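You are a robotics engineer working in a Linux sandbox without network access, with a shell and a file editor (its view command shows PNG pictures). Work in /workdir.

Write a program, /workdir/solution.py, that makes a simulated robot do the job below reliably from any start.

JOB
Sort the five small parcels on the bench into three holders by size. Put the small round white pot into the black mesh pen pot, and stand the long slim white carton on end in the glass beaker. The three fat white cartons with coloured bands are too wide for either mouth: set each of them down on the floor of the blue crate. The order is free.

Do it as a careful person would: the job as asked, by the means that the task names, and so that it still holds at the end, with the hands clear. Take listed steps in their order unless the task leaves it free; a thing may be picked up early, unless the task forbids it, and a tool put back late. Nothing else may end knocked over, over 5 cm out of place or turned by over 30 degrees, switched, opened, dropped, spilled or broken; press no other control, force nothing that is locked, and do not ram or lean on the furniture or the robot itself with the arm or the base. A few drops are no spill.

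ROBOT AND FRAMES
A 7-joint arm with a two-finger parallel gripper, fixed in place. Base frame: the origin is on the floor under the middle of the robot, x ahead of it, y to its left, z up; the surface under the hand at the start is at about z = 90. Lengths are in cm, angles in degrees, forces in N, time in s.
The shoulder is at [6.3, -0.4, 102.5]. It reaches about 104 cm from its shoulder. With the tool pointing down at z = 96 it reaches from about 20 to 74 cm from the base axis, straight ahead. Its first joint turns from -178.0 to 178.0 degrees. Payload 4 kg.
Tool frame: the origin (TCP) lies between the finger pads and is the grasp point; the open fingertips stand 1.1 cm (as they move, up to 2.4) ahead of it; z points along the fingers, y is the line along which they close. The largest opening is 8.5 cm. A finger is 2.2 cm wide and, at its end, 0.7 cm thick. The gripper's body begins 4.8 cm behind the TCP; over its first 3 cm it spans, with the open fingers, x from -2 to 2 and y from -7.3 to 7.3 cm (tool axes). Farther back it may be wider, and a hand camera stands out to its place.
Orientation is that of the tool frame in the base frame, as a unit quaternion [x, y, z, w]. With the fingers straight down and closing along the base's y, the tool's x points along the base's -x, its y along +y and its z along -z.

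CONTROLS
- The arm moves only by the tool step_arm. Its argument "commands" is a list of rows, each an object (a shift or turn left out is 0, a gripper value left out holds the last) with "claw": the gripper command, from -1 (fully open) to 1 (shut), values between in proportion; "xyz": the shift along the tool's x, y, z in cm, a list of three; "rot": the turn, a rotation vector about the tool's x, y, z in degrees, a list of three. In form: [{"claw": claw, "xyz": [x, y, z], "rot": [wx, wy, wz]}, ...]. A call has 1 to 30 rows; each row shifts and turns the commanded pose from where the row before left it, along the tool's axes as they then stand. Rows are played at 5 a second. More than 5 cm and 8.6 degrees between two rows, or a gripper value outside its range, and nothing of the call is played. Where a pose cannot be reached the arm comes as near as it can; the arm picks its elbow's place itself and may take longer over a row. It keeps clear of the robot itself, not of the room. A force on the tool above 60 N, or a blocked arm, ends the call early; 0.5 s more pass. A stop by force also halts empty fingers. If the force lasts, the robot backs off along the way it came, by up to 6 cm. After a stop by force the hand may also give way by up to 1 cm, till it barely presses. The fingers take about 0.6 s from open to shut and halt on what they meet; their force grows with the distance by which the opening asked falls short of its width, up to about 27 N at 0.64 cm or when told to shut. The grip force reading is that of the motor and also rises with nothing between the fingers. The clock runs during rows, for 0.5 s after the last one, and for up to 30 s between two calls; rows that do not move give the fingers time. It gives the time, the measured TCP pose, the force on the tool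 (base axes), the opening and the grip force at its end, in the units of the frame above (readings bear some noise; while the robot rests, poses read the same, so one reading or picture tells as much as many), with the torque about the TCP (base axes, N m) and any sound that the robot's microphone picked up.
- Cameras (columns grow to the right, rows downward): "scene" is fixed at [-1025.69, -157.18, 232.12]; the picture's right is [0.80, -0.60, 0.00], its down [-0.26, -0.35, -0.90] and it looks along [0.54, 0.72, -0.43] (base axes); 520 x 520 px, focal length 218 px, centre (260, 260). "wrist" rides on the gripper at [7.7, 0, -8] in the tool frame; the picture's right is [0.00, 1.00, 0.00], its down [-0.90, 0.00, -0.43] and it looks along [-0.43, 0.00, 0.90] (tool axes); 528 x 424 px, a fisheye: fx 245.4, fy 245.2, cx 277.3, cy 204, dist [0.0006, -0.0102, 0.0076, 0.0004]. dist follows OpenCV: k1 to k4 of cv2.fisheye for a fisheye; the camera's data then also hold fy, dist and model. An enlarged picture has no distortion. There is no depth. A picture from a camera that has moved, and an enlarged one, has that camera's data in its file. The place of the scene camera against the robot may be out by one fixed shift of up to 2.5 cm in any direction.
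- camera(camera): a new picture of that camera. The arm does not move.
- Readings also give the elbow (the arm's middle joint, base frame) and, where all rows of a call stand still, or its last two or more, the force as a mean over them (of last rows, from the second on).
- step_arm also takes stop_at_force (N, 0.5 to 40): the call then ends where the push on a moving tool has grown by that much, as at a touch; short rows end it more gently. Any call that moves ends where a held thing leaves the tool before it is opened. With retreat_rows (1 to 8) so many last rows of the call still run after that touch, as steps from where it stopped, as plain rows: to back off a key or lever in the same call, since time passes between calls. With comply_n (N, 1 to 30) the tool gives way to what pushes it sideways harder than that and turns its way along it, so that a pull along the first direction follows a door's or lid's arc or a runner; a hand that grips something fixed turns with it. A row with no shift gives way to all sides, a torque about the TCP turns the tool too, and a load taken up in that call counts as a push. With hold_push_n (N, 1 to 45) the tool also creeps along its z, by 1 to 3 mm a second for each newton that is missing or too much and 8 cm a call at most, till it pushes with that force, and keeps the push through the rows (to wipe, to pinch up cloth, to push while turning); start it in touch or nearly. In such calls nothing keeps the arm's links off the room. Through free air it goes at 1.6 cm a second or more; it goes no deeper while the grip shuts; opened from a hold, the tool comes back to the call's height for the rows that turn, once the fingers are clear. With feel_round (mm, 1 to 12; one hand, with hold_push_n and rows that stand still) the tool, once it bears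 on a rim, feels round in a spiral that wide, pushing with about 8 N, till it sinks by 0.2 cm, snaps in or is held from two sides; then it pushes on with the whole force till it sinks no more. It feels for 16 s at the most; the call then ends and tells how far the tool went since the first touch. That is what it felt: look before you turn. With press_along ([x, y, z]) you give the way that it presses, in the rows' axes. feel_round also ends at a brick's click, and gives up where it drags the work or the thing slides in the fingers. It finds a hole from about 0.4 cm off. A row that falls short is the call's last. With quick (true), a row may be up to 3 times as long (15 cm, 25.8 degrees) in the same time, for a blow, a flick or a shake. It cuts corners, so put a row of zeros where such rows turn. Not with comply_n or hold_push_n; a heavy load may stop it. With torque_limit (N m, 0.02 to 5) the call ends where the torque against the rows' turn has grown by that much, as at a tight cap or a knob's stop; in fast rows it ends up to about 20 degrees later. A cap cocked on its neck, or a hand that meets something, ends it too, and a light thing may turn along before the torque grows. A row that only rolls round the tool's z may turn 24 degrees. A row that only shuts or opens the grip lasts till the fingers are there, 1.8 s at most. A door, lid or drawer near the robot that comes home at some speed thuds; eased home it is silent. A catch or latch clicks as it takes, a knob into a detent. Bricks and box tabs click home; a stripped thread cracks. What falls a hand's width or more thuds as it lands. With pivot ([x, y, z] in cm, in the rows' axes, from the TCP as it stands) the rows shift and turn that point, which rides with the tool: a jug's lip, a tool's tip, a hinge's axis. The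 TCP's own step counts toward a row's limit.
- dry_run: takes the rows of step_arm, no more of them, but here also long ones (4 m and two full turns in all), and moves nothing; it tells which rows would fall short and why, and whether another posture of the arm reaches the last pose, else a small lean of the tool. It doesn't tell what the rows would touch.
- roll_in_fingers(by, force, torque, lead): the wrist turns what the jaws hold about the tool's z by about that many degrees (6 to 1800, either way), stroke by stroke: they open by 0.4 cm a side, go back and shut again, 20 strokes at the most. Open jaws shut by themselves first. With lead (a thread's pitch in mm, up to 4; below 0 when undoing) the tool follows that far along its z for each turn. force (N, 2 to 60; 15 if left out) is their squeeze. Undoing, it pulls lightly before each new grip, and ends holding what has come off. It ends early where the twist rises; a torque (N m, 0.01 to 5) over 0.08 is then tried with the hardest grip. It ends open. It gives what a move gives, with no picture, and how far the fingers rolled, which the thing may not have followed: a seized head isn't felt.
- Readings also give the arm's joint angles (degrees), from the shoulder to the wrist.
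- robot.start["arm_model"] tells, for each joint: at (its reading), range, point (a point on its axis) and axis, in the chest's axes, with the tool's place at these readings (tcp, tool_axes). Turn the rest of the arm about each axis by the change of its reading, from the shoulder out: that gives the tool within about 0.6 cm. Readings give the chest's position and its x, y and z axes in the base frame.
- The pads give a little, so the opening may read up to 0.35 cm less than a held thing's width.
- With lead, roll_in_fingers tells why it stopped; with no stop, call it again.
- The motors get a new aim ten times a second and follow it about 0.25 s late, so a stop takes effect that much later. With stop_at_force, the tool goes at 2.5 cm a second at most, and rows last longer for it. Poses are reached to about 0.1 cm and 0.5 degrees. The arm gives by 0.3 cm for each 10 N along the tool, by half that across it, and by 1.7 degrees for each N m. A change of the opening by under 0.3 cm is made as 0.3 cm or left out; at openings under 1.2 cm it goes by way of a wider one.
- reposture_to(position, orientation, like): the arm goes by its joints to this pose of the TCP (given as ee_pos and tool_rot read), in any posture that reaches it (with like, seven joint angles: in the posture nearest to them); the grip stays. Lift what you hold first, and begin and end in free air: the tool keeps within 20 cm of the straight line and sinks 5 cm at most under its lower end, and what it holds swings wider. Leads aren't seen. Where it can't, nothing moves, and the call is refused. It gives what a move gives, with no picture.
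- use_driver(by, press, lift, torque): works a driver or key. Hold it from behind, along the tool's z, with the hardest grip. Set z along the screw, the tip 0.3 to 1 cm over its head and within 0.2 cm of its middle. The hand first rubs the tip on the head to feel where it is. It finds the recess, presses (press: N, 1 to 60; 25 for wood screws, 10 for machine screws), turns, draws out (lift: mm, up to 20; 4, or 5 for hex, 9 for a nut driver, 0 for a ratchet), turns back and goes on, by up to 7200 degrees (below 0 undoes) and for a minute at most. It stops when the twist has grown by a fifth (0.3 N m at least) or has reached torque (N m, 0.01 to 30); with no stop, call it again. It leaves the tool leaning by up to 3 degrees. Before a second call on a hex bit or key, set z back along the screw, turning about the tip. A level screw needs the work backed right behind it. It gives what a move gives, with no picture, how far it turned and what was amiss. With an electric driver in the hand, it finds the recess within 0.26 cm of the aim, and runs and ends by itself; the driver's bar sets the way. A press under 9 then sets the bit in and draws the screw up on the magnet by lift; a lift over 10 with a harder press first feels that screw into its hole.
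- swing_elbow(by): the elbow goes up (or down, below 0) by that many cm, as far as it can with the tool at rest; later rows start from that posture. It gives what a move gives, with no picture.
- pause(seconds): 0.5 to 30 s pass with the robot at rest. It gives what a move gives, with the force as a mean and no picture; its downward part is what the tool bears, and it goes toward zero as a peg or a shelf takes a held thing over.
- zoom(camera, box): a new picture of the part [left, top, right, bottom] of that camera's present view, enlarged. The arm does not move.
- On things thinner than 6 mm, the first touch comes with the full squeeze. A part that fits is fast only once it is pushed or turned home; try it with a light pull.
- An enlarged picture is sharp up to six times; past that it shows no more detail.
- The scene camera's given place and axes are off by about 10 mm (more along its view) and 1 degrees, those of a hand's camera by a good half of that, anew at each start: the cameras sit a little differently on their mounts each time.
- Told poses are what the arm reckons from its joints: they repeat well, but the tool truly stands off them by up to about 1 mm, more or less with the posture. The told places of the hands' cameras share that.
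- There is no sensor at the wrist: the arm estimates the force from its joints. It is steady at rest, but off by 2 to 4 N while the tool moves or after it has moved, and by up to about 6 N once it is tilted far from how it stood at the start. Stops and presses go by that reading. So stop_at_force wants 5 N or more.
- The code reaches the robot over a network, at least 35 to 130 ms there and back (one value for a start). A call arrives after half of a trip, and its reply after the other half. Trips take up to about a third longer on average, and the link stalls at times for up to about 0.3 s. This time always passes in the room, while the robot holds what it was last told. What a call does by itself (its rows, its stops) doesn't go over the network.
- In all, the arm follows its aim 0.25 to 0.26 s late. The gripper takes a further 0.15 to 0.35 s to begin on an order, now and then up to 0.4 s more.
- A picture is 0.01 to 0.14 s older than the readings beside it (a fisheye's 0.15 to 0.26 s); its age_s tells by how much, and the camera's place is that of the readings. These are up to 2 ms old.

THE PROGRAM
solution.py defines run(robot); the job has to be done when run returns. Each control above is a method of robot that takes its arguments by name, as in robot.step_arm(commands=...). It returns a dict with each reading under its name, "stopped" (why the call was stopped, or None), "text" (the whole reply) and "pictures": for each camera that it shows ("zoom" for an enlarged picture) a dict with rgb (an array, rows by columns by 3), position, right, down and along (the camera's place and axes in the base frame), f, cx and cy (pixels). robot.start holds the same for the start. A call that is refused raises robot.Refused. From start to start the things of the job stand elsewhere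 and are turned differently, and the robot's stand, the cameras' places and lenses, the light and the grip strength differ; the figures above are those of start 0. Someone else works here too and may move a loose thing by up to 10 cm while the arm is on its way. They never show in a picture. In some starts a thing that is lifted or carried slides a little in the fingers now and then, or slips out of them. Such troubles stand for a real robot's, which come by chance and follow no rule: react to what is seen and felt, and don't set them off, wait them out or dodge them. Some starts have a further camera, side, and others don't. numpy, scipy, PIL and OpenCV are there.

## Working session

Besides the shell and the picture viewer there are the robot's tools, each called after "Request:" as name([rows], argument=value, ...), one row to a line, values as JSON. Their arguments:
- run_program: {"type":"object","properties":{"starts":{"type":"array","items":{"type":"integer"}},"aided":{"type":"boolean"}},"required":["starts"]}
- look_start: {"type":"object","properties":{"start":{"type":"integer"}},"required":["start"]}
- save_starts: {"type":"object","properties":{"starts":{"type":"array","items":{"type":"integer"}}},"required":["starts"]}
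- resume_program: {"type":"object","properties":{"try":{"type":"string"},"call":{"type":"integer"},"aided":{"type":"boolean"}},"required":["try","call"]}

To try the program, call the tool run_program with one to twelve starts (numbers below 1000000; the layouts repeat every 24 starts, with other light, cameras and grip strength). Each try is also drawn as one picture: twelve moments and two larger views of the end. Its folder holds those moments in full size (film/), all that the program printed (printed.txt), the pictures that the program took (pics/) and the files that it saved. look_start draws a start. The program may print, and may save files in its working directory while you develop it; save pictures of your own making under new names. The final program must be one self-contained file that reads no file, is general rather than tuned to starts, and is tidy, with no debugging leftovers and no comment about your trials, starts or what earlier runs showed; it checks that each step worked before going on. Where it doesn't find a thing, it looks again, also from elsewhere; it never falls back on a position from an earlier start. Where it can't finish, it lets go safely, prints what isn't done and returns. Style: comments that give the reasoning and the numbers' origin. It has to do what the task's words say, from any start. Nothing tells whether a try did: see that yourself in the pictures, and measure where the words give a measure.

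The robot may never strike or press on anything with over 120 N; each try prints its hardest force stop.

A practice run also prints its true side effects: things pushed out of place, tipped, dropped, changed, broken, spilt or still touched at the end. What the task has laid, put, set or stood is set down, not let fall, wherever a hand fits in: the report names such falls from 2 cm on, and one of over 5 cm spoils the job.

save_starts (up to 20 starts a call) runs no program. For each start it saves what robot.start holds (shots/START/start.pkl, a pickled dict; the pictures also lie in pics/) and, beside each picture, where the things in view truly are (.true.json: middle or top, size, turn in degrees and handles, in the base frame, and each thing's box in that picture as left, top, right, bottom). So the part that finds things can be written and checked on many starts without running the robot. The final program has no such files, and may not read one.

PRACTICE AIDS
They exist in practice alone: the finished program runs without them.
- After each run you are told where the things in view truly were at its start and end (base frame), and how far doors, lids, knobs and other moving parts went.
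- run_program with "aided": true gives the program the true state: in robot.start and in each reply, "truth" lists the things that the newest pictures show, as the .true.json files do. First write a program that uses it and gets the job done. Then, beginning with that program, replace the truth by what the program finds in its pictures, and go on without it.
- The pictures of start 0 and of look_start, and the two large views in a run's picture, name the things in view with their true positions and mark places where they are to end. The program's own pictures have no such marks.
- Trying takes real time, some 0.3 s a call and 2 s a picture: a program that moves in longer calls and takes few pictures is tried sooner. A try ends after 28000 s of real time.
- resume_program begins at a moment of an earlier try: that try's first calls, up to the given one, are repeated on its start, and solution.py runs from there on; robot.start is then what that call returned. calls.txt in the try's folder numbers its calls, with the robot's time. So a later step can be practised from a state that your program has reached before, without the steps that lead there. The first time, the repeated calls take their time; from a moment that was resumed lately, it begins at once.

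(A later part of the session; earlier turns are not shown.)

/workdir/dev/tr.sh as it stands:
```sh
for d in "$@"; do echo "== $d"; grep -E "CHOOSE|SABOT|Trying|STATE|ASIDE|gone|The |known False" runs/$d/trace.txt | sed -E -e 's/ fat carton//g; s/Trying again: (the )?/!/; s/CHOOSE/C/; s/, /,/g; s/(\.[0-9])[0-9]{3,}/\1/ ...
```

Request:
run_program(starts=[16,17,18,20,34,37], aided=true)

```text
start 16: the program ran to its end; ended at 292 s after 187 calls; force stops 0; side effects: none; picture: runs/016_start16/film.png
truly, at the start (base frame, cm): weighing pot middle [58.7, -10.4, 92.6], turned 58.0 degrees; pen pot middle [87.6, 17.5, 94.9], turned 52.0 degrees; tube cap box middle [53.7, -0.1, 92.0], turned -45.0 degrees; beaker middle [78.3, -9.2, 95.5], turned 13.0 degrees; sealing ring box middle [62.0, 22.9, 94.2], turned 4.0 degrees; incoming sample crate top [48.0, 54.1, 90.5], turned 0.0 degrees; lens tissue box middle [41.4, 20.3, 94.2], turned 151.0 degrees; syringe filter box middle [54.6, 10.6, 94.2], turned -157.0 degrees
truly, at the end (base frame, cm): weighing pot middle [88.1, 17.6, 93.0], turned 84.0 degrees; pen pot middle [87.6, 17.5, 94.9], turned 52.0 degrees; tube cap box middle [78.6, -8.9, 95.4], turned 82.0 degrees; beaker middle [78.3, -9.2, 95.5], turned 13.0 degrees; sealing ring box middle [42.2, 54.6, 94.7], turned 90.0 degrees; incoming sample crate top [48.0, 54.1, 90.5], turned 0.0 degrees; lens tissue box middle [42.4, 43.6, 94.7], turned -91.0 degrees; syringe filter box middle [53.6, 43.8, 94.7], turned -180.0 degrees
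All five parcels are sorted.

start 17: the program ran to its end; ended at 418 s after 274 calls; force stops 0; side effects: none; picture: runs/016_start17/film.png
truly, at the start (base frame, cm): weighing pot middle [49.6, -1.7, 92.6], turned -180.0 degrees; pen pot middle [70.0, 5.9, 94.9], turned -23.0 degrees; tube cap box middle [64.2, -5.6, 92.0], turned 71.0 degrees; beaker middle [82.7, -19.0, 95.5], turned 94.0 degrees; sealing ring box middle [55.7, 12.3, 94.2], turned -73.0 degrees; incoming sample crate top [38.8, 40.0, 90.5], turned 0.0 degrees; lens tissue box middle [33.4, 11.3, 94.2], turned 117.0 degrees; syringe filter box middle [33.5, -2.4, 94.2], turned -166.0 degrees; incoming sample crate middle [38.8, 40.0, 93.5], turned -90.0 degrees
truly, at the end (base frame, cm): weighing pot middle [70.0, 5.9, 93.0], turned -169.0 degrees; pen pot middle [70.0, 5.9, 94.9], turned -23.0 degrees; tube cap box middle [82.7, -19.0, 95.4], turned -100.0 degrees; beaker middle [82.7, -19.0, 95.5], turned 94.0 degrees; sealing ring box middle [33.2, 39.4, 94.7], turned 90.0 degrees; incoming sample crate top [38.8, 40.0, 90.5], turned 0.0 degrees; lens tissue box middle [33.5, 50.9, 94.7], turned -89.0 degrees; syringe filter box middle [44.5, 40.2, 94.7], turned 90.0 degrees
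All five parcels are sorted.

start 18: the program ran to its end; ended at 584 s after 382 calls; force stops 0; side effects: none; picture: runs/016_start18/film.png
truly, at the start (base frame, cm): weighing pot middle [63.2, 1.4, 92.6], turned -155.0 degrees; pen pot middle [82.5, 14.6, 94.9], turned 136.0 degrees; tube cap box middle [53.2, -21.5, 92.0], turned 47.0 degrees; beaker middle [74.6, -9.0, 95.5], turned 109.0 degrees; sealing ring box middle [53.7, 10.4, 94.2], turned 128.0 degrees; incoming sample crate top [51.9, 40.0, 90.5], turned 0.0 degrees; lens tissue box middle [39.4, 12.8, 94.2], turned 41.0 degrees; syringe filter box middle [44.5, -2.9, 94.2], turned -72.0 degrees; incoming sample crate middle [51.9, 40.0, 93.5], turned -90.0 degrees
truly, at the end (base frame, cm): weighing pot middle [82.1, 14.3, 93.0], turned -144.0 degrees; pen pot middle [82.5, 14.6, 94.9], turned 136.0 degrees; tube cap box middle [74.9, -9.1, 95.4], turned -98.0 degrees; beaker middle [74.6, -9.0, 95.5], turned 109.0 degrees; sealing ring box middle [58.2, 37.4, 94.7], turned -87.0 degrees; lens tissue box middle [45.4, 40.1, 94.7], turned -90.0 degrees; syringe filter box middle [45.4, 29.1, 94.7], turned 180.0 degrees
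truly, parts that move: third bench unit top drawer slides from 0 (shut) to 380 (open) mm: 0 at the start, 0 to 0 on the way, 0 at the end
All five parcels are sorted.

start 20: the program ran to its end; ended at 507 s after 300 calls; force stops 0; side effects: none; picture: runs/016_start20/film.png
truly, at the start (base frame, cm): weighing pot middle [60.3, 0.3, 92.6], turned 115.0 degrees; pen pot middle [69.8, 11.8, 94.9], turned 66.0 degrees; tube cap box middle [64.8, -16.2, 92.0], turned 15.0 degrees; beaker middle [83.3, -12.7, 95.5], turned 2.0 degrees; sealing ring box middle [47.1, 17.1, 94.2], turned -99.0 degrees; incoming sample crate top [48.0, 41.7, 90.5], turned 0.0 degrees; lens tissue box middle [33.7, 14.7, 94.2], turned 89.0 degrees; syringe filter box middle [49.8, 3.6, 94.2], turned -89.0 degrees; incoming sample crate middle [48.0, 41.7, 93.5], turned -90.0 degrees
truly, at the end (base frame, cm): weighing pot middle [70.1, 11.8, 93.0], turned -71.0 degrees; pen pot middle [69.8, 11.8, 94.9], turned 66.0 degrees; tube cap box middle [82.6, -12.5, 95.4], turned -101.0 degrees; beaker middle [83.3, -12.7, 95.5], turned 2.0 degrees; sealing ring box middle [53.9, 30.9, 94.7], turned -179.0 degrees; lens tissue box middle [42.2, 30.9, 94.7], turned 0.0 degrees; syringe filter box middle [54.0, 41.6, 94.7], turned -135.0 degrees
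All five parcels are sorted.

start 34: the program ran to its end; ended at 368 s after 237 calls; force stops 0; side effects: none; picture: runs/016_start34/film.png
truly, at the start (base frame, cm): weighing pot middle [61.0, -8.9, 92.6], turned -63.0 degrees; pen pot middle [82.7, 16.3, 94.9], turned 88.0 degrees; tube cap box middle [61.2, -18.8, 92.0], turned 22.0 degrees; beaker middle [76.9, -17.8, 95.5], turned -53.0 degrees; sealing ring box middle [49.5, 11.0, 94.2], turned 103.0 degrees; incoming sample crate top [43.0, 36.4, 90.5], turned 0.0 degrees; lens tissue box middle [39.1, 11.7, 94.2], turned -13.0 degrees; syringe filter box middle [42.3, -2.4, 94.2], turned 2.0 degrees
truly, at the end (base frame, cm): weighing pot middle [82.2, 16.1, 93.0], turned 57.0 degrees; pen pot middle [82.7, 16.3, 94.9], turned 88.0 degrees; tube cap box middle [76.3, -17.8, 95.4], turned -103.0 degrees; beaker middle [76.9, -17.8, 95.5], turned -53.0 degrees; sealing ring box middle [37.2, 47.4, 94.7], turned 90.0 degrees; incoming sample crate top [43.0, 36.4, 90.5], turned 0.0 degrees; lens tissue box middle [48.8, 26.1, 94.7], turned 0.0 degrees; syringe filter box middle [37.1, 36.6, 94.7], turned 89.0 degrees
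All five parcels are sorted.

start 37: the program ran to its end; ended at 483 s after 293 calls; force stops 0; side effects: pack on the floor; pack was dropped, not set down; picture: runs/016_start37/film.png
truly, at the start (base frame, cm): weighing pot middle [70.4, 8.1, 92.6], turned 41.0 degrees; pen pot middle [85.9, -2.0, 94.9], turned 85.0 degrees; tube cap box middle [55.3, 5.5, 92.0], turned 180.0 degrees; beaker middle [60.6, -6.3, 95.5], turned -16.0 degrees; sealing ring box middle [53.6, 16.9, 94.2], turned 178.0 degrees; incoming sample crate top [48.0, 44.5, 90.5], turned 0.0 degrees; lens tissue box middle [39.0, 11.5, 94.2], turned -49.0 degrees; syringe filter box middle [45.1, -8.0, 94.2], turned -100.0 degrees
truly, at the end (base frame, cm): weighing pot middle [86.5, -2.2, 93.0], turned 45.0 degrees; pen pot middle [85.9, -2.1, 94.9], turned 85.0 degrees; tube cap box middle [60.8, -5.9, 95.4], turned -12.0 degrees; beaker middle [60.6, -6.3, 95.5], turned -16.0 degrees; sealing ring box middle [53.9, 33.7, 94.7], turned 180.0 degrees; incoming sample crate top [48.0, 44.5, 90.5], turned 0.0 degrees; lens tissue box middle [42.2, 44.6, 94.7], turned 91.0 degrees; syringe filter box middle [-30.2, 97.1, 4.2], turned -90.0 degrees
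The third fat carton cannot be found.
Not done: third fat carton
```

```bash
cd /workdir && wc -l dev/*.py && sh dev/tr.sh 016_start37
```

```text
    67 dev/a_head.py
   118 dev/b_arm.py
   177 dev/c_shapes.py
   570 dev/d_see.py
   356 dev/e_plan.py
   497 dev/f_job.py
    45 dev/kin0.py
    11 dev/mont.py
    31 dev/ov.py
    26 dev/p1.py
    40 dev/p2.py
    48 dev/p3.py
    35 dev/p4.py
    12 dev/p5.py
    22 dev/p6.py
    12 dev/t_askew.py
    69 dev/t_cal.py
    31 dev/t_cal2.py
    12 dev/t_chart.py
    23 dev/t_dim.py
    23 dev/t_err.py
    19 dev/t_face.py
    17 dev/t_hold.py
    29 dev/t_hold2.py
    16 dev/t_inst.py
    29 dev/t_ov.py
    31 dev/t_plan.py
    22 dev/t_see.py
    37 dev/t_shape.py
    95 dev/z_log.py
  2520 total
== 016_start37
C 0.2s ('second',[0,0,0,3.6,6,4.2],1.5,8.4,'holder')
C 0.1s ('first',[0,0,0,3.6,6,4.2],2.5,8.4,'holder')
C 0.0s ('third',[0,0,0,3.6,6,4.2],3,8.4,'holder')|SABOTAGE 4|!third slipped out.|STATE 8s [('syri',[37.7,-0.5,93],90)]
C 1.1s ('pot',[30,0,0.5,0.7,3.5,2.6],9.7,5.9,'holder')
C 0.5s ('slim carton',[40,180,0.5,1.6,4,5],8,6.4,'holder')
C 0.3s ('third',[0,0,0,3.6,8,3],7.5,8.5,'bench')
C 0.2s ('third',[55,180,-0,3,8,4.2],9.5,8.5,'holder')|SABOTAGE 21|SABOTAGE 4|!third slipped out.|The third cannot be found.|STATE 115s []
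C 0.0s None
C 0.0s None|
```

```bash
cd /workdir && cat dev/f_job.py
```

```text
# ---------------------------------------------------------------- the job

FAT_NAMES = ["first fat carton", "second fat carton", "third fat carton"]
# In the order in which they are sought: the dark pen pot, found first, cannot be mistaken for the beaker.
SHAPES = {"pen pot": PEN_POT, **dict.fromkeys(FAT_NAMES, FAT), "beaker": BEAKER, "slim carton": SLIM, "pot": POT}
GOALS = {**dict.fromkeys(FAT_NAMES, "crate"), "pot": "pen pot", "slim carton": "beaker"}
# The other ways in which a parcel can come to rest after a fall, as turns from the usual one.
TIPPED = {FAT: [(180, 0, 0), (90, 0, 0), (0, 90, 0)], SLIM: [(0, 90, 0), (90, 0, 0)], POT: [(180, 0, 0), (90, 0, 0)]}
WORK_AREA = (12, -42), (104, 80)
# Viewpoints (TCP, lean, azimuth) that cover the bench within reach and keep off the instrument's corner of it.
SURVEY = [((33, 0, 127), 22, 0), ((29, 26, 128), 28, 48), ((48, 12, 127), 30, 10),
          ((71, 0, 125), 38, 0), ((54, -14, 121), 25, -15), ((30, -10, 118), 15, -20)]
GUARD = 10.0     # N; the force reading wanders by up to 6 N while the arm moves
SQUEEZE = 0.55   # asking for this much less than a parcel's width gives 14 to 22 N; cartons crush at about 30
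CLEAR = 1.4      # close views of a thing in its true pose fit at least this much better than the least
MOVED = 0.8      # a thing found this far from its place in the map has been moved, not misjudged


class Trouble(Exception):
    """A step did not work. The job takes stock and tries again."""


class Blocked(Trouble):
    """The hand could not go where it was meant to, so the same way should not be tried for ever."""


class Job:
    def __init__(self, robot):
        self.robot, self.arm = robot, Arm(robot)
        self.linkage = self.arm.linkage
        self.lens = told_lens(robot.start["pictures"]["wrist"], self.arm.pose)
        self.things = {}          # the map: all that stands on the bench or in the crate
        self.missing = {}         # things to be looked for, and where each was last
        self.landmarks = []       # where things stood at first; all between them is bench
        self.set_down = set()     # parcels that the hand last let go of on purpose
        self.in_cups = set()      # parcels seen standing in their cups
        self.transfer = None      # the plan in hand
        self.hold = None          # how its parcel sits in the fingers, while they hold it
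        self.blocks = 0           # how often the hand was blocked since the fingers last closed ...
        self.setbacks = collections.Counter()      # ... and in all, for each parcel and kind of grip

    @property
    def load(self):
        """What the fingers hold, in the tool frame."""
        return self.hold and self.hold.load

    @property
    def room(self):
        return Room(self.linkage, self.things.values(), self.landmarks)

    def others(self, name):
        return [thing for thing in self.things.values() if thing.name != name]

    def carried(self):
        return self.load.at(compose(self.arm.pose, self.load.pose))

    # ------------------------------------------------------------ moving

    def posture(self):
        q = self.linkage.solve(self.arm.pose)
        if q is None:
            return self.arm.joints[[0, 1, 3, 4, 5, 6]]
        q[5] += 360 * round((self.arm.joints[6] - q[5]) / 360)
        return q

    def holds(self, grip):
        """Empty jaws close to the opening asked; on a parcel they halt within 0.15 of its width."""
        return -0.6 * SQUEEZE < self.arm.width - grip.width < 0.6

    def rest(self):
        self.arm.rest()
        if self.load and not self.holds(self.transfer.grip):
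            lost, self.hold = self.carried(), None
            self.missing[lost.name] = lost.place
            raise Trouble(f"the {lost.name} slipped out")

    def move(self, path, speed, **options):
        """Follow a path; False if the arm was stopped, and trouble if that was by losing the load."""
        arrived = self.arm.follow(path, speed, **options)
        if not arrived:
            self.rest()
        return arrived

    def travel(self, pose):
        """Go to a pose in free air."""
        if rows_needed(self.arm.pose, pose) < 0.6:
            legs = [[pose]]
        else:
            legs = self.room.route(self.posture(), self.linkage.solve(pose), self.arm.width, self.load)
        if not legs:
            raise Blocked("there is no free way")
        for leg in legs:
            if not self.move(leg, 4.5):
                raise Blocked("the arm was stopped on its way")

    def lower(self, pose):
        """Go down to a pose, giving up at a touch; returns how far above it the hand ended."""
        self.move([pose], 0.6, stop_at_force=GUARD)
        return self.arm.pose[1][2] - pose[1][2]

    def rise(self):
        """Straight up to the safe height, or as near it as the arm reaches."""
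        need = SAFE_HEIGHT - self.room.lowest(self.arm.pose, self.arm.width, self.load)
        for height in np.arange(need, 0.3, -0.5):
            pose = lifted(self.arm.pose, height)
            if self.linkage.posture(pose) is not None:
                if not self.move([pose], 1.5):
                    raise Blocked("the arm was stopped while it rose")
                return

    # ------------------------------------------------------------ looking

    def view(self, picture):
        return View(picture, self.arm.pose, self.arm.width, self.lens, self.load and self.carried())

    def look(self):
        """A view from where the hand is. It also brings the load's pose up to date."""
        self.rest()               # a picture is up to 0.26 s older than the readings
        picture = self.robot.camera(camera="wrist")["pictures"]["wrist"]
        if self.hold:
            self.hold.update(View(picture, self.arm.pose, self.arm.width, self.lens), self.things.values())
        return self.view(picture)

    def look_at(self, spot, offset):
        """A view from as near as the arm gets to some way off a spot, with the hand not hiding the spot."""
        room, width, view = self.room, self.arm.width, self.view(self.robot.start["pictures"]["wrist"])
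        spot, azimuth, now = np.append(spot[:2], BENCH), bearing(spot - self.linkage.shoulder), self.posture()
        ring = spot + [heading(a) * 0.9 * np.linalg.norm(offset[:2]) + 4 * UP for a in range(0, 360, 30)]
        options = []
        for back, aside, lean in itertools.product((0, 3, 6, 12, 20), (0, -25, 25, -60, 60, -100, 100), (5, 15, 25, 35, 45)):
            R = aim(lean, azimuth + aside)
            pose = R, spot + offset - back * heading(azimuth) - R @ self.lens[1]
            if (q := self.linkage.posture(pose)) is not None:
                hidden = 1 - view.imagined_at(pose).shows(ring).mean()
                options.append((back / 6 + 6 * hidden + np.abs(q - now).max() / 100 + abs(lean - 25) / 40, pose))
        for _, pose in sorted(options, key=lambda option: option[0]):
            if room.clearance(pose, width, self.load) > 1.5 and room.lowest(pose, width, self.load) > SAFE_HEIGHT + 3:
                self.travel(pose)
                break
        return self.look()

    def survey(self, attempt=0):
        """Views of the whole bench; each further attempt looks from somewhat different places."""
        views = []
        for place, lean, azimuth in SURVEY:
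            shift, roll = [((0, 0, 0), 0), ((-3, -4, -2), 25), ((-4, 2, 1), -25)][attempt]
            self.travel((aim(lean, azimuth, roll), np.add(place, shift)))
            views.append(self.look())
        return views

    def first_survey(self):
        """Look over the whole bench, and find the camera's true place from those views."""
        told, views = self.lens, [self.look()]
        # This view is rolled against the others, or a shift of the camera would look like one of the bench.
        pose = aim(0, 0, 90 if self.arm.joints[6] < 0 else -90), np.array([38.0, 6.0, 122.0])
        if not self.arm.reposture(pose):
            self.travel(pose)
        views.append(self.look())
        for attempt in range(3):
            views += self.survey(attempt)
            self.lens, support = calibrate(views, told)
            self.chart(views)
            if support > 60 and len(self.things) == len(SHAPES) + 2:
                break
        if not self.things:
            raise Trouble("nothing was found on the bench")
        self.landmarks = [point[:2] for thing in self.things.values() for point in thing.skin[::5]]

    def chart(self, views):
        """Check the whole map against a survey, and add to it what is missing."""
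        self.track(views, list(self.things))
        for name, find in (("instrument", find_instrument), ("crate", find_crate)):
            if name not in self.things:
                thing = find(views)
                if thing.fit > LEAST_FIT[thing.shape]:
                    self.things[name] = thing
                    self.missing.pop(name, None)
        for name in SHAPES:
            if name not in self.things and name not in self.in_cups and not (self.load and self.load.name == name):
                self.seek(name, views, *WORK_AREA)

    def best_pose(self, name, views, low, high):
        """The pose between two corners that suits a thing best, or None. Once the work has begun, parcels may lie any way."""
        shape, others = SHAPES[name], self.others(name)
        kinds = [resting(name, shape, tilt) for tilt in [(0, 0, 0)] + (TIPPED.get(shape, []) if self.landmarks else [])]
        found = search(kinds, views, others, low, high)[:1]
        if self.landmarks and shape.band and not (found and found[0].fit > CLEAR * LEAST_FIT[shape]):
            found += search_askew([resting(name, shape), resting(name, shape, (90, 0, 0))], views, others, low, high)[:1]
        best = max(found, key=lambda thing: thing.fit, default=None)
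        return the_right_way_up(best, views, others) if best and self.landmarks and shape is FAT else best

    def seek(self, name, views, low, high, margin=1.0):
        """Put a thing on the map if it is found between two corners."""
        found = self.best_pose(name, views, low, high)
        if found and found.fit >= margin * LEAST_FIT[found.shape]:
            self.things[name] = found
            self.missing.pop(name, None)

    def track(self, views, names):
        """Bring things up to date that the views show. Those that are gone become missing."""
        for name in names:
            old, others = self.things[name], self.others(name)
            new = refine(old, views, others)
            if new.seen < 0.4:
                continue
            # In a single flat view, a small error in height looks like a large one in distance.
            sight = unit(views[0].eye - old.place) if len(views) == 1 else UP
            new = new.at((new.pose[0], new.place - ((new.place - old.place) @ sight) * sight * [1, 1, 0]))
            if new.fit < 0.75 * old.fit and name in SHAPES:
                # A thing that was moved can still lie on some of its old edges. One view cannot tell which side is up.
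                window = old.place - 14, old.place + 14
                rivals = ([self.best_pose(name, views, *window)] if len(views) > 1 else
                          search([old.at((old.pose[0], old.place * UP))], views, others, *window))
                if rival := next((r for r in rivals if r and r.fit > new.fit + 0.1 and r.seen > 0.4), None):
                    new = rival if len(views) > 1 or rival.shape.see_through and sight[2] > 0.75 else None
            if new and new.fit > 0.75 * LEAST_FIT[new.shape]:
                self.things[name] = new
            elif name != "instrument":
                self.missing[name] = self.things.pop(name).place

    def check_round(self, spot):
        """Look at the things round a spot; it is trouble if any has left its place."""
        near = {name: thing for name, thing in self.things.items()
                if name != "instrument" and thing.distance(np.append(spot[:2], BENCH + 0.3)) < 13}
        self.track([self.look()], near)
        for name, thing in near.items():
            if name in self.missing or np.linalg.norm(self.things[name].place - thing.place) > MOVED:
                raise Trouble(f"the {name} is not where it was")

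    def search_round(self, name, place):
        """Look round a place from three sides, so that side faces show too; from six, if that leaves doubt."""
        views, azimuth = [], bearing(place - self.linkage.shoulder)
        for sides, margin in (((60, 180, -60), CLEAR), ((-120, 0, 120), 1.0)):
            if name in self.missing:
                views += [self.look_at(place, 11 * heading(azimuth + side) + 33 * UP) for side in sides]
                self.track(views, [n for n, t in self.things.items() if np.linalg.norm((t.place - place)[:2]) < 25])
                for lost, last in list(self.missing.items()):
                    if lost in SHAPES and np.linalg.norm((last - place)[:2]) < 15:
                        self.seek(lost, views, place - 22, place + 22, margin)
            if name in self.missing and GOALS.get(name, "crate") != "crate" and not self.load and margin == CLEAR:
                self.check_cup(name)

    def find_missing(self):
        """Look for each missing thing round its last place, then over the whole bench."""
        if not self.load:
            self.arm.open_to(WIDEST)
        for name, place in list(self.missing.items()):
            if name in SHAPES:
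                self.search_round(name, place)
        for attempt in range(3):
            if self.missing:
                self.chart(self.survey(attempt))
        for name in list(self.missing):
            print(f"The {name} cannot be found.")
            del self.missing[name]

    def check_cup(self, name):
        """Look into a parcel's cup from above, and note the parcel as sorted if it stands there."""
        if GOALS[name] not in self.things:
            return
        views = [self.look_at(self.things[GOALS[name]].place, 27 * UP)]
        self.track(views, [GOALS[name]])
        if GOALS[name] in self.things:
            stand = resting(name, SHAPES[name], (90, 0, 0) if name == "slim carton" else (0, 0, 0), BENCH + HOLDER_FLOOR)
            stand = stand.at((stand.pose[0], stand.place + self.things[GOALS[name]].place * [1, 1, 0]))
            found = refine(stand, views, reach=1.5, swing=46)
            if found.fit > 0.36 and (shade(found, views) or 0) > 0.5:
                self.in_cups.add(name)
                self.missing.pop(name, None)

    # ------------------------------------------------------------ deciding

    def in_crate(self, thing):
        return "crate" in self.things and inside(thing, self.things["crate"])

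    def is_done(self, name):
        if GOALS[name] != "crate":
            return name in self.in_cups
        # A carton that slipped and fell into the crate has not been set down there, and is taken again.
        thing = self.things.get(name)
        return bool(name in self.set_down and thing and thing.upright and not thing.askew and self.in_crate(thing))

    def into_holder(self, room, load, grip):
        holder = self.things.get(GOALS[load.name])
        return holder and (plan_crate if holder.shape is CRATE else plan_cup)(room, load, grip, holder)

    def free_spots(self, name, near):
        """A few places on the bench with room round them, within easy reach and not far from a point."""
        room = self.room
        grid = np.array([(x, y, BENCH) for x in range(20, 90, 3) for y in range(-30, 60, 3) if room.inland((x, y)) > 5])
        gaps = np.min([block_distance(np.abs((grid - t.place) @ t.pose[0]) - t.shape.half) for t in self.others(name)], 0)
        reach = np.linalg.norm((grid - self.linkage.shoulder)[:, :2], axis=1)
        costs = np.maximum(0, 13 - gaps) + 0.2 * np.abs(reach - 50) + 0.1 * np.linalg.norm(grid - near, axis=1)
        spots = []
        for spot in grid[np.argsort(costs)]:
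            if len(spots) < 4 and all(np.linalg.norm(spot - other) > 8 for other in spots):
                spots.append(spot)
        return spots

    def plan(self, room, thing, grips, plan_put):
        """As plan_transfer, but grips that were blocked before count as dearer."""
        grips = list(grips)
        for grip in grips:
            grip.cost += 3 * self.setbacks[thing.name, grip.form]
        return plan_transfer(room, thing, grips, plan_put)

    def plan_progress(self, thing):
        """A transfer into the holder, or else one that turns a tipped parcel toward upright on the bench."""
        room = Room(self.linkage, self.others(thing.name) + [thing], self.landmarks)
        transfer = self.plan(room, thing, final_grips(thing), self.into_holder)
        if transfer or thing.upright or thing.shape is SLIM:
            return transfer
        return self.plan(room, thing, righting_grips(thing), onto_bench(self.free_spots(thing.name, thing.place)))

    def plan_shift(self, thing):
        """A transfer to a place on the bench from which the parcel can be taken as it has to be."""
        for spot, yaw in itertools.product(self.free_spots(thing.name, thing.place), range(0, 360, 45)):
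            transfer = self.plan(self.room, thing, level_grips(thing), onto_bench([spot], [yaw]))
            if transfer and self.plan_progress(thing.at(compose(transfer.put.pose, transfer.grip.load.pose))):
                return transfer
        return None

    def plan_drag(self, thing):
        return plan_drag(self.room, thing) if self.setbacks[thing.name, Drag] < 4 else None

    def choose(self):
        """The easiest transfer or drag among those left.

        What has fallen onto something or into the crate goes first, before it is hemmed in; then
        the fat cartons, since that clears the bench.
        """
        left = [self.things[name] for name, holder in GOALS.items()
                if name in self.things and holder in self.things and not self.is_done(name)]
        planners = self.plan_progress, self.plan_shift, self.plan_drag
        by_shape = [[thing for thing in left if thing.shape is shape] for shape in (FAT, POT, SLIM)]
        for groups in ([[thing for thing in left if thing.askew or self.in_crate(thing)]], by_shape):
            for planner, group in itertools.product(planners, groups):
                if plans := [plan for plan in map(planner, group) if plan]:
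                    return min(plans, key=lambda plan: plan.cost)
        return None

    # ------------------------------------------------------------ handling

    def fetch(self, transfer):
        """Take a parcel up, looking at it again from the safe height and from just above it."""
        self.transfer = transfer
        name, grip, pick = transfer.thing.name, transfer.grip, transfer.pick
        self.arm.open_to(pick.opening)
        self.travel(pick.hover)
        self.arm.raise_elbow()
        for last in (False, True):
            self.check_round(self.things[name].place)
            pick = plan_pick(self.room, self.things[name], grip)
            if not pick:
                raise Blocked(f"there is no room for the fingers at the {name}")
            if abs(pick.opening - self.arm.width) > 0.3:
                self.arm.open_to(pick.opening)
            above = lifted(pick.pose, self.things[name].top + 1.5 - self.room.lowest(pick.pose, pick.opening))
            if self.lower(above) > 0.5 or last and self.lower(pick.pose) > 0.4:
                self.missing[name] = self.things.pop(name).place
                raise Blocked(f"the fingers met something at the {name}")
        self.arm.open_to(grip.width - SQUEEZE)
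        view, taken = self.look(), self.things.pop(name)
        self.set_down.discard(name)
        if not self.holds(grip):
            self.arm.open_to(pick.opening)
            self.missing[name] = taken.place
            raise Trouble(f"the fingers missed the {name}")
        self.hold, self.blocks = Hold(grip.load, view, self.things.values()), 0

    def drag(self, plan):
        """Draw a parcel along by its top. At 5 N it follows the pads, and is far from being crushed."""
        name, R = plan.thing.name, plan.press[0]
        self.setbacks[name, Drag] += 1
        self.arm.open_to(DRAG_OPENING)
        self.travel(plan.hover)
        self.check_round(plan.thing.place)
        self.missing[name] = self.things.pop(name).place      # until it is seen again
        if self.lower(lifted(plan.press, 0.2)) > 0.5:
            raise Blocked(f"the fingers met something at the {name}")
        for shift in (0, plan.shift):
            self.arm.follow([(R, self.arm.pose[1] + shift)], 0.4, hold_push_n=5, press_along=(-UP @ R).tolist())

    def put_aside(self):
        """Give up the plan for the load and choose a free spot on the bench for it instead.

        A load whose seat in the fingers is not known is best set down the way up that it was taken.
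        """
        spots, grip = self.free_spots(self.load.name, self.arm.pose[1]), self.transfer.grip
        stances = [grip.stance, self.transfer.thing.stance]
        for stance in stances if self.hold.known else stances[::-1]:
            onto = onto_bench(spots, stance=stance)
            if put := onto(self.room, self.load, grip):
                self.transfer = self.transfer._replace(plan_put=onto)
                return put
        raise Blocked(f"there is no way to put the {self.load.name} down")

    def plan_put(self):
        """How to put the load down as it now sits in the fingers."""
        as_planned = self.hold.known and self.blocks < 2
        return as_planned and self.transfer.plan_put(self.room, self.load, self.transfer.grip) or self.put_aside()

    def beside(self, hover, cup, view):
        """A pose near the hover over a cup, and on the way to it, from which the load does not hide the cup."""
        room, options = self.room, [(0.0, hover)]
        for distance, side in itertools.product((0, 4, 7), range(0, 360, 45)):
            pose = hover[0], hover[1] + distance * heading(side)
            if self.linkage.posture(pose) is not None and room.clearance(pose, self.arm.width, self.load) > 1.5:
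                detour = distance + np.linalg.norm(pose[1] - self.arm.pose[1]) - np.linalg.norm(hover[1] - self.arm.pose[1])
                shown = visible_edges(cup, view.imagined_at(pose))[2].sum()
                options.append((shown - 0.01 * (distance + detour), pose))
        return max(options, key=lambda option: option[0])[1]

    def deliver(self):
        """Carry the load to its place, look again at both, set it down, and see that it stands there."""
        name = self.load.name
        view = self.look()
        put = self.plan_put()
        self.travel(self.beside(put.hover, self.things[GOALS[name]], view) if put.fall else put.hover)
        for _ in range(3):
            self.check_round(carry(put.pose, self.load.place))
            put = self.plan_put()
            arrived = rows_needed(self.arm.pose, put.hover) < 0.4
            self.travel(put.hover)
            if arrived:
                break
        # A load that slides on the way down meets its floor early, which is as good.
        if self.lower(put.pose) > (0.5 if put.fall else 1.5 if self.hold.known else np.inf):
            raise Blocked(f"the {name} met something on its way down")
        placed, known = Thing(name, self.load.shape, compose(put.pose, self.load.pose), fit=0.8), self.hold.known
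        self.hold = None
        self.missing[name] = placed.place      # until it is seen in its place
        self.arm.open_to(put.opening)
        self.set_down.add(name)
        self.rise()
        if put.fall:
            self.check_cup(name)
        elif known:
            views = [self.look()]
            self.things[name] = placed
            del self.missing[name]
            self.track(views, [name])
            if name in self.things and placed.shape is FAT and ink(self.things[name].pose, views, self.others(name)) < -0.1:
                self.missing[name] = self.things.pop(name).place

    def work(self):
        checked = False
        for _ in range(80):       # an untroubled job takes 13 rounds
            try:
                self.rise()
                if not self.landmarks:
                    self.first_survey()
                elif self.missing:
                    self.find_missing()
                elif self.hold:
                    self.deliver()
                elif plan := self.choose():
                    checked = False
                    (self.drag if isinstance(plan, Drag) else self.fetch)(plan)
                elif checked:
                    return
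                else:
                    # A last look over everything also leaves the hand high and clear.
                    self.arm.open_to(WIDEST)
                    self.chart(self.survey())
                    checked = True
            except (Trouble, self.robot.Refused) as trouble:
                print(f"Trying again: {trouble}.")
                if isinstance(trouble, Blocked) and self.transfer:
                    self.setbacks[self.transfer.thing.name, self.transfer.grip.form] += 1
                    self.blocks += 1

    def let_go(self):
        """Leave the hand empty and clear: a load goes down by touch, on a free spot if there is a way to one."""
        failures = Trouble, self.robot.Refused
        if self.hold:
            with contextlib.suppress(*failures):
                self.travel(self.put_aside().hover)
        if self.hold:
            with contextlib.suppress(*failures):
                self.lower(lifted(self.arm.pose, BENCH - self.carried().bottom))
            self.hold = None
            self.arm.open_to(self.arm.width + 1.4)
        with contextlib.suppress(*failures):
            self.rise()


def run(robot):
    job = Job(robot)
    try:
        job.work()
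    finally:
        job.let_go()
        left = [name for name in GOALS if not job.is_done(name)]
        print("Not done: " + ", ".join(left) if left else "All five parcels are sorted.")
```

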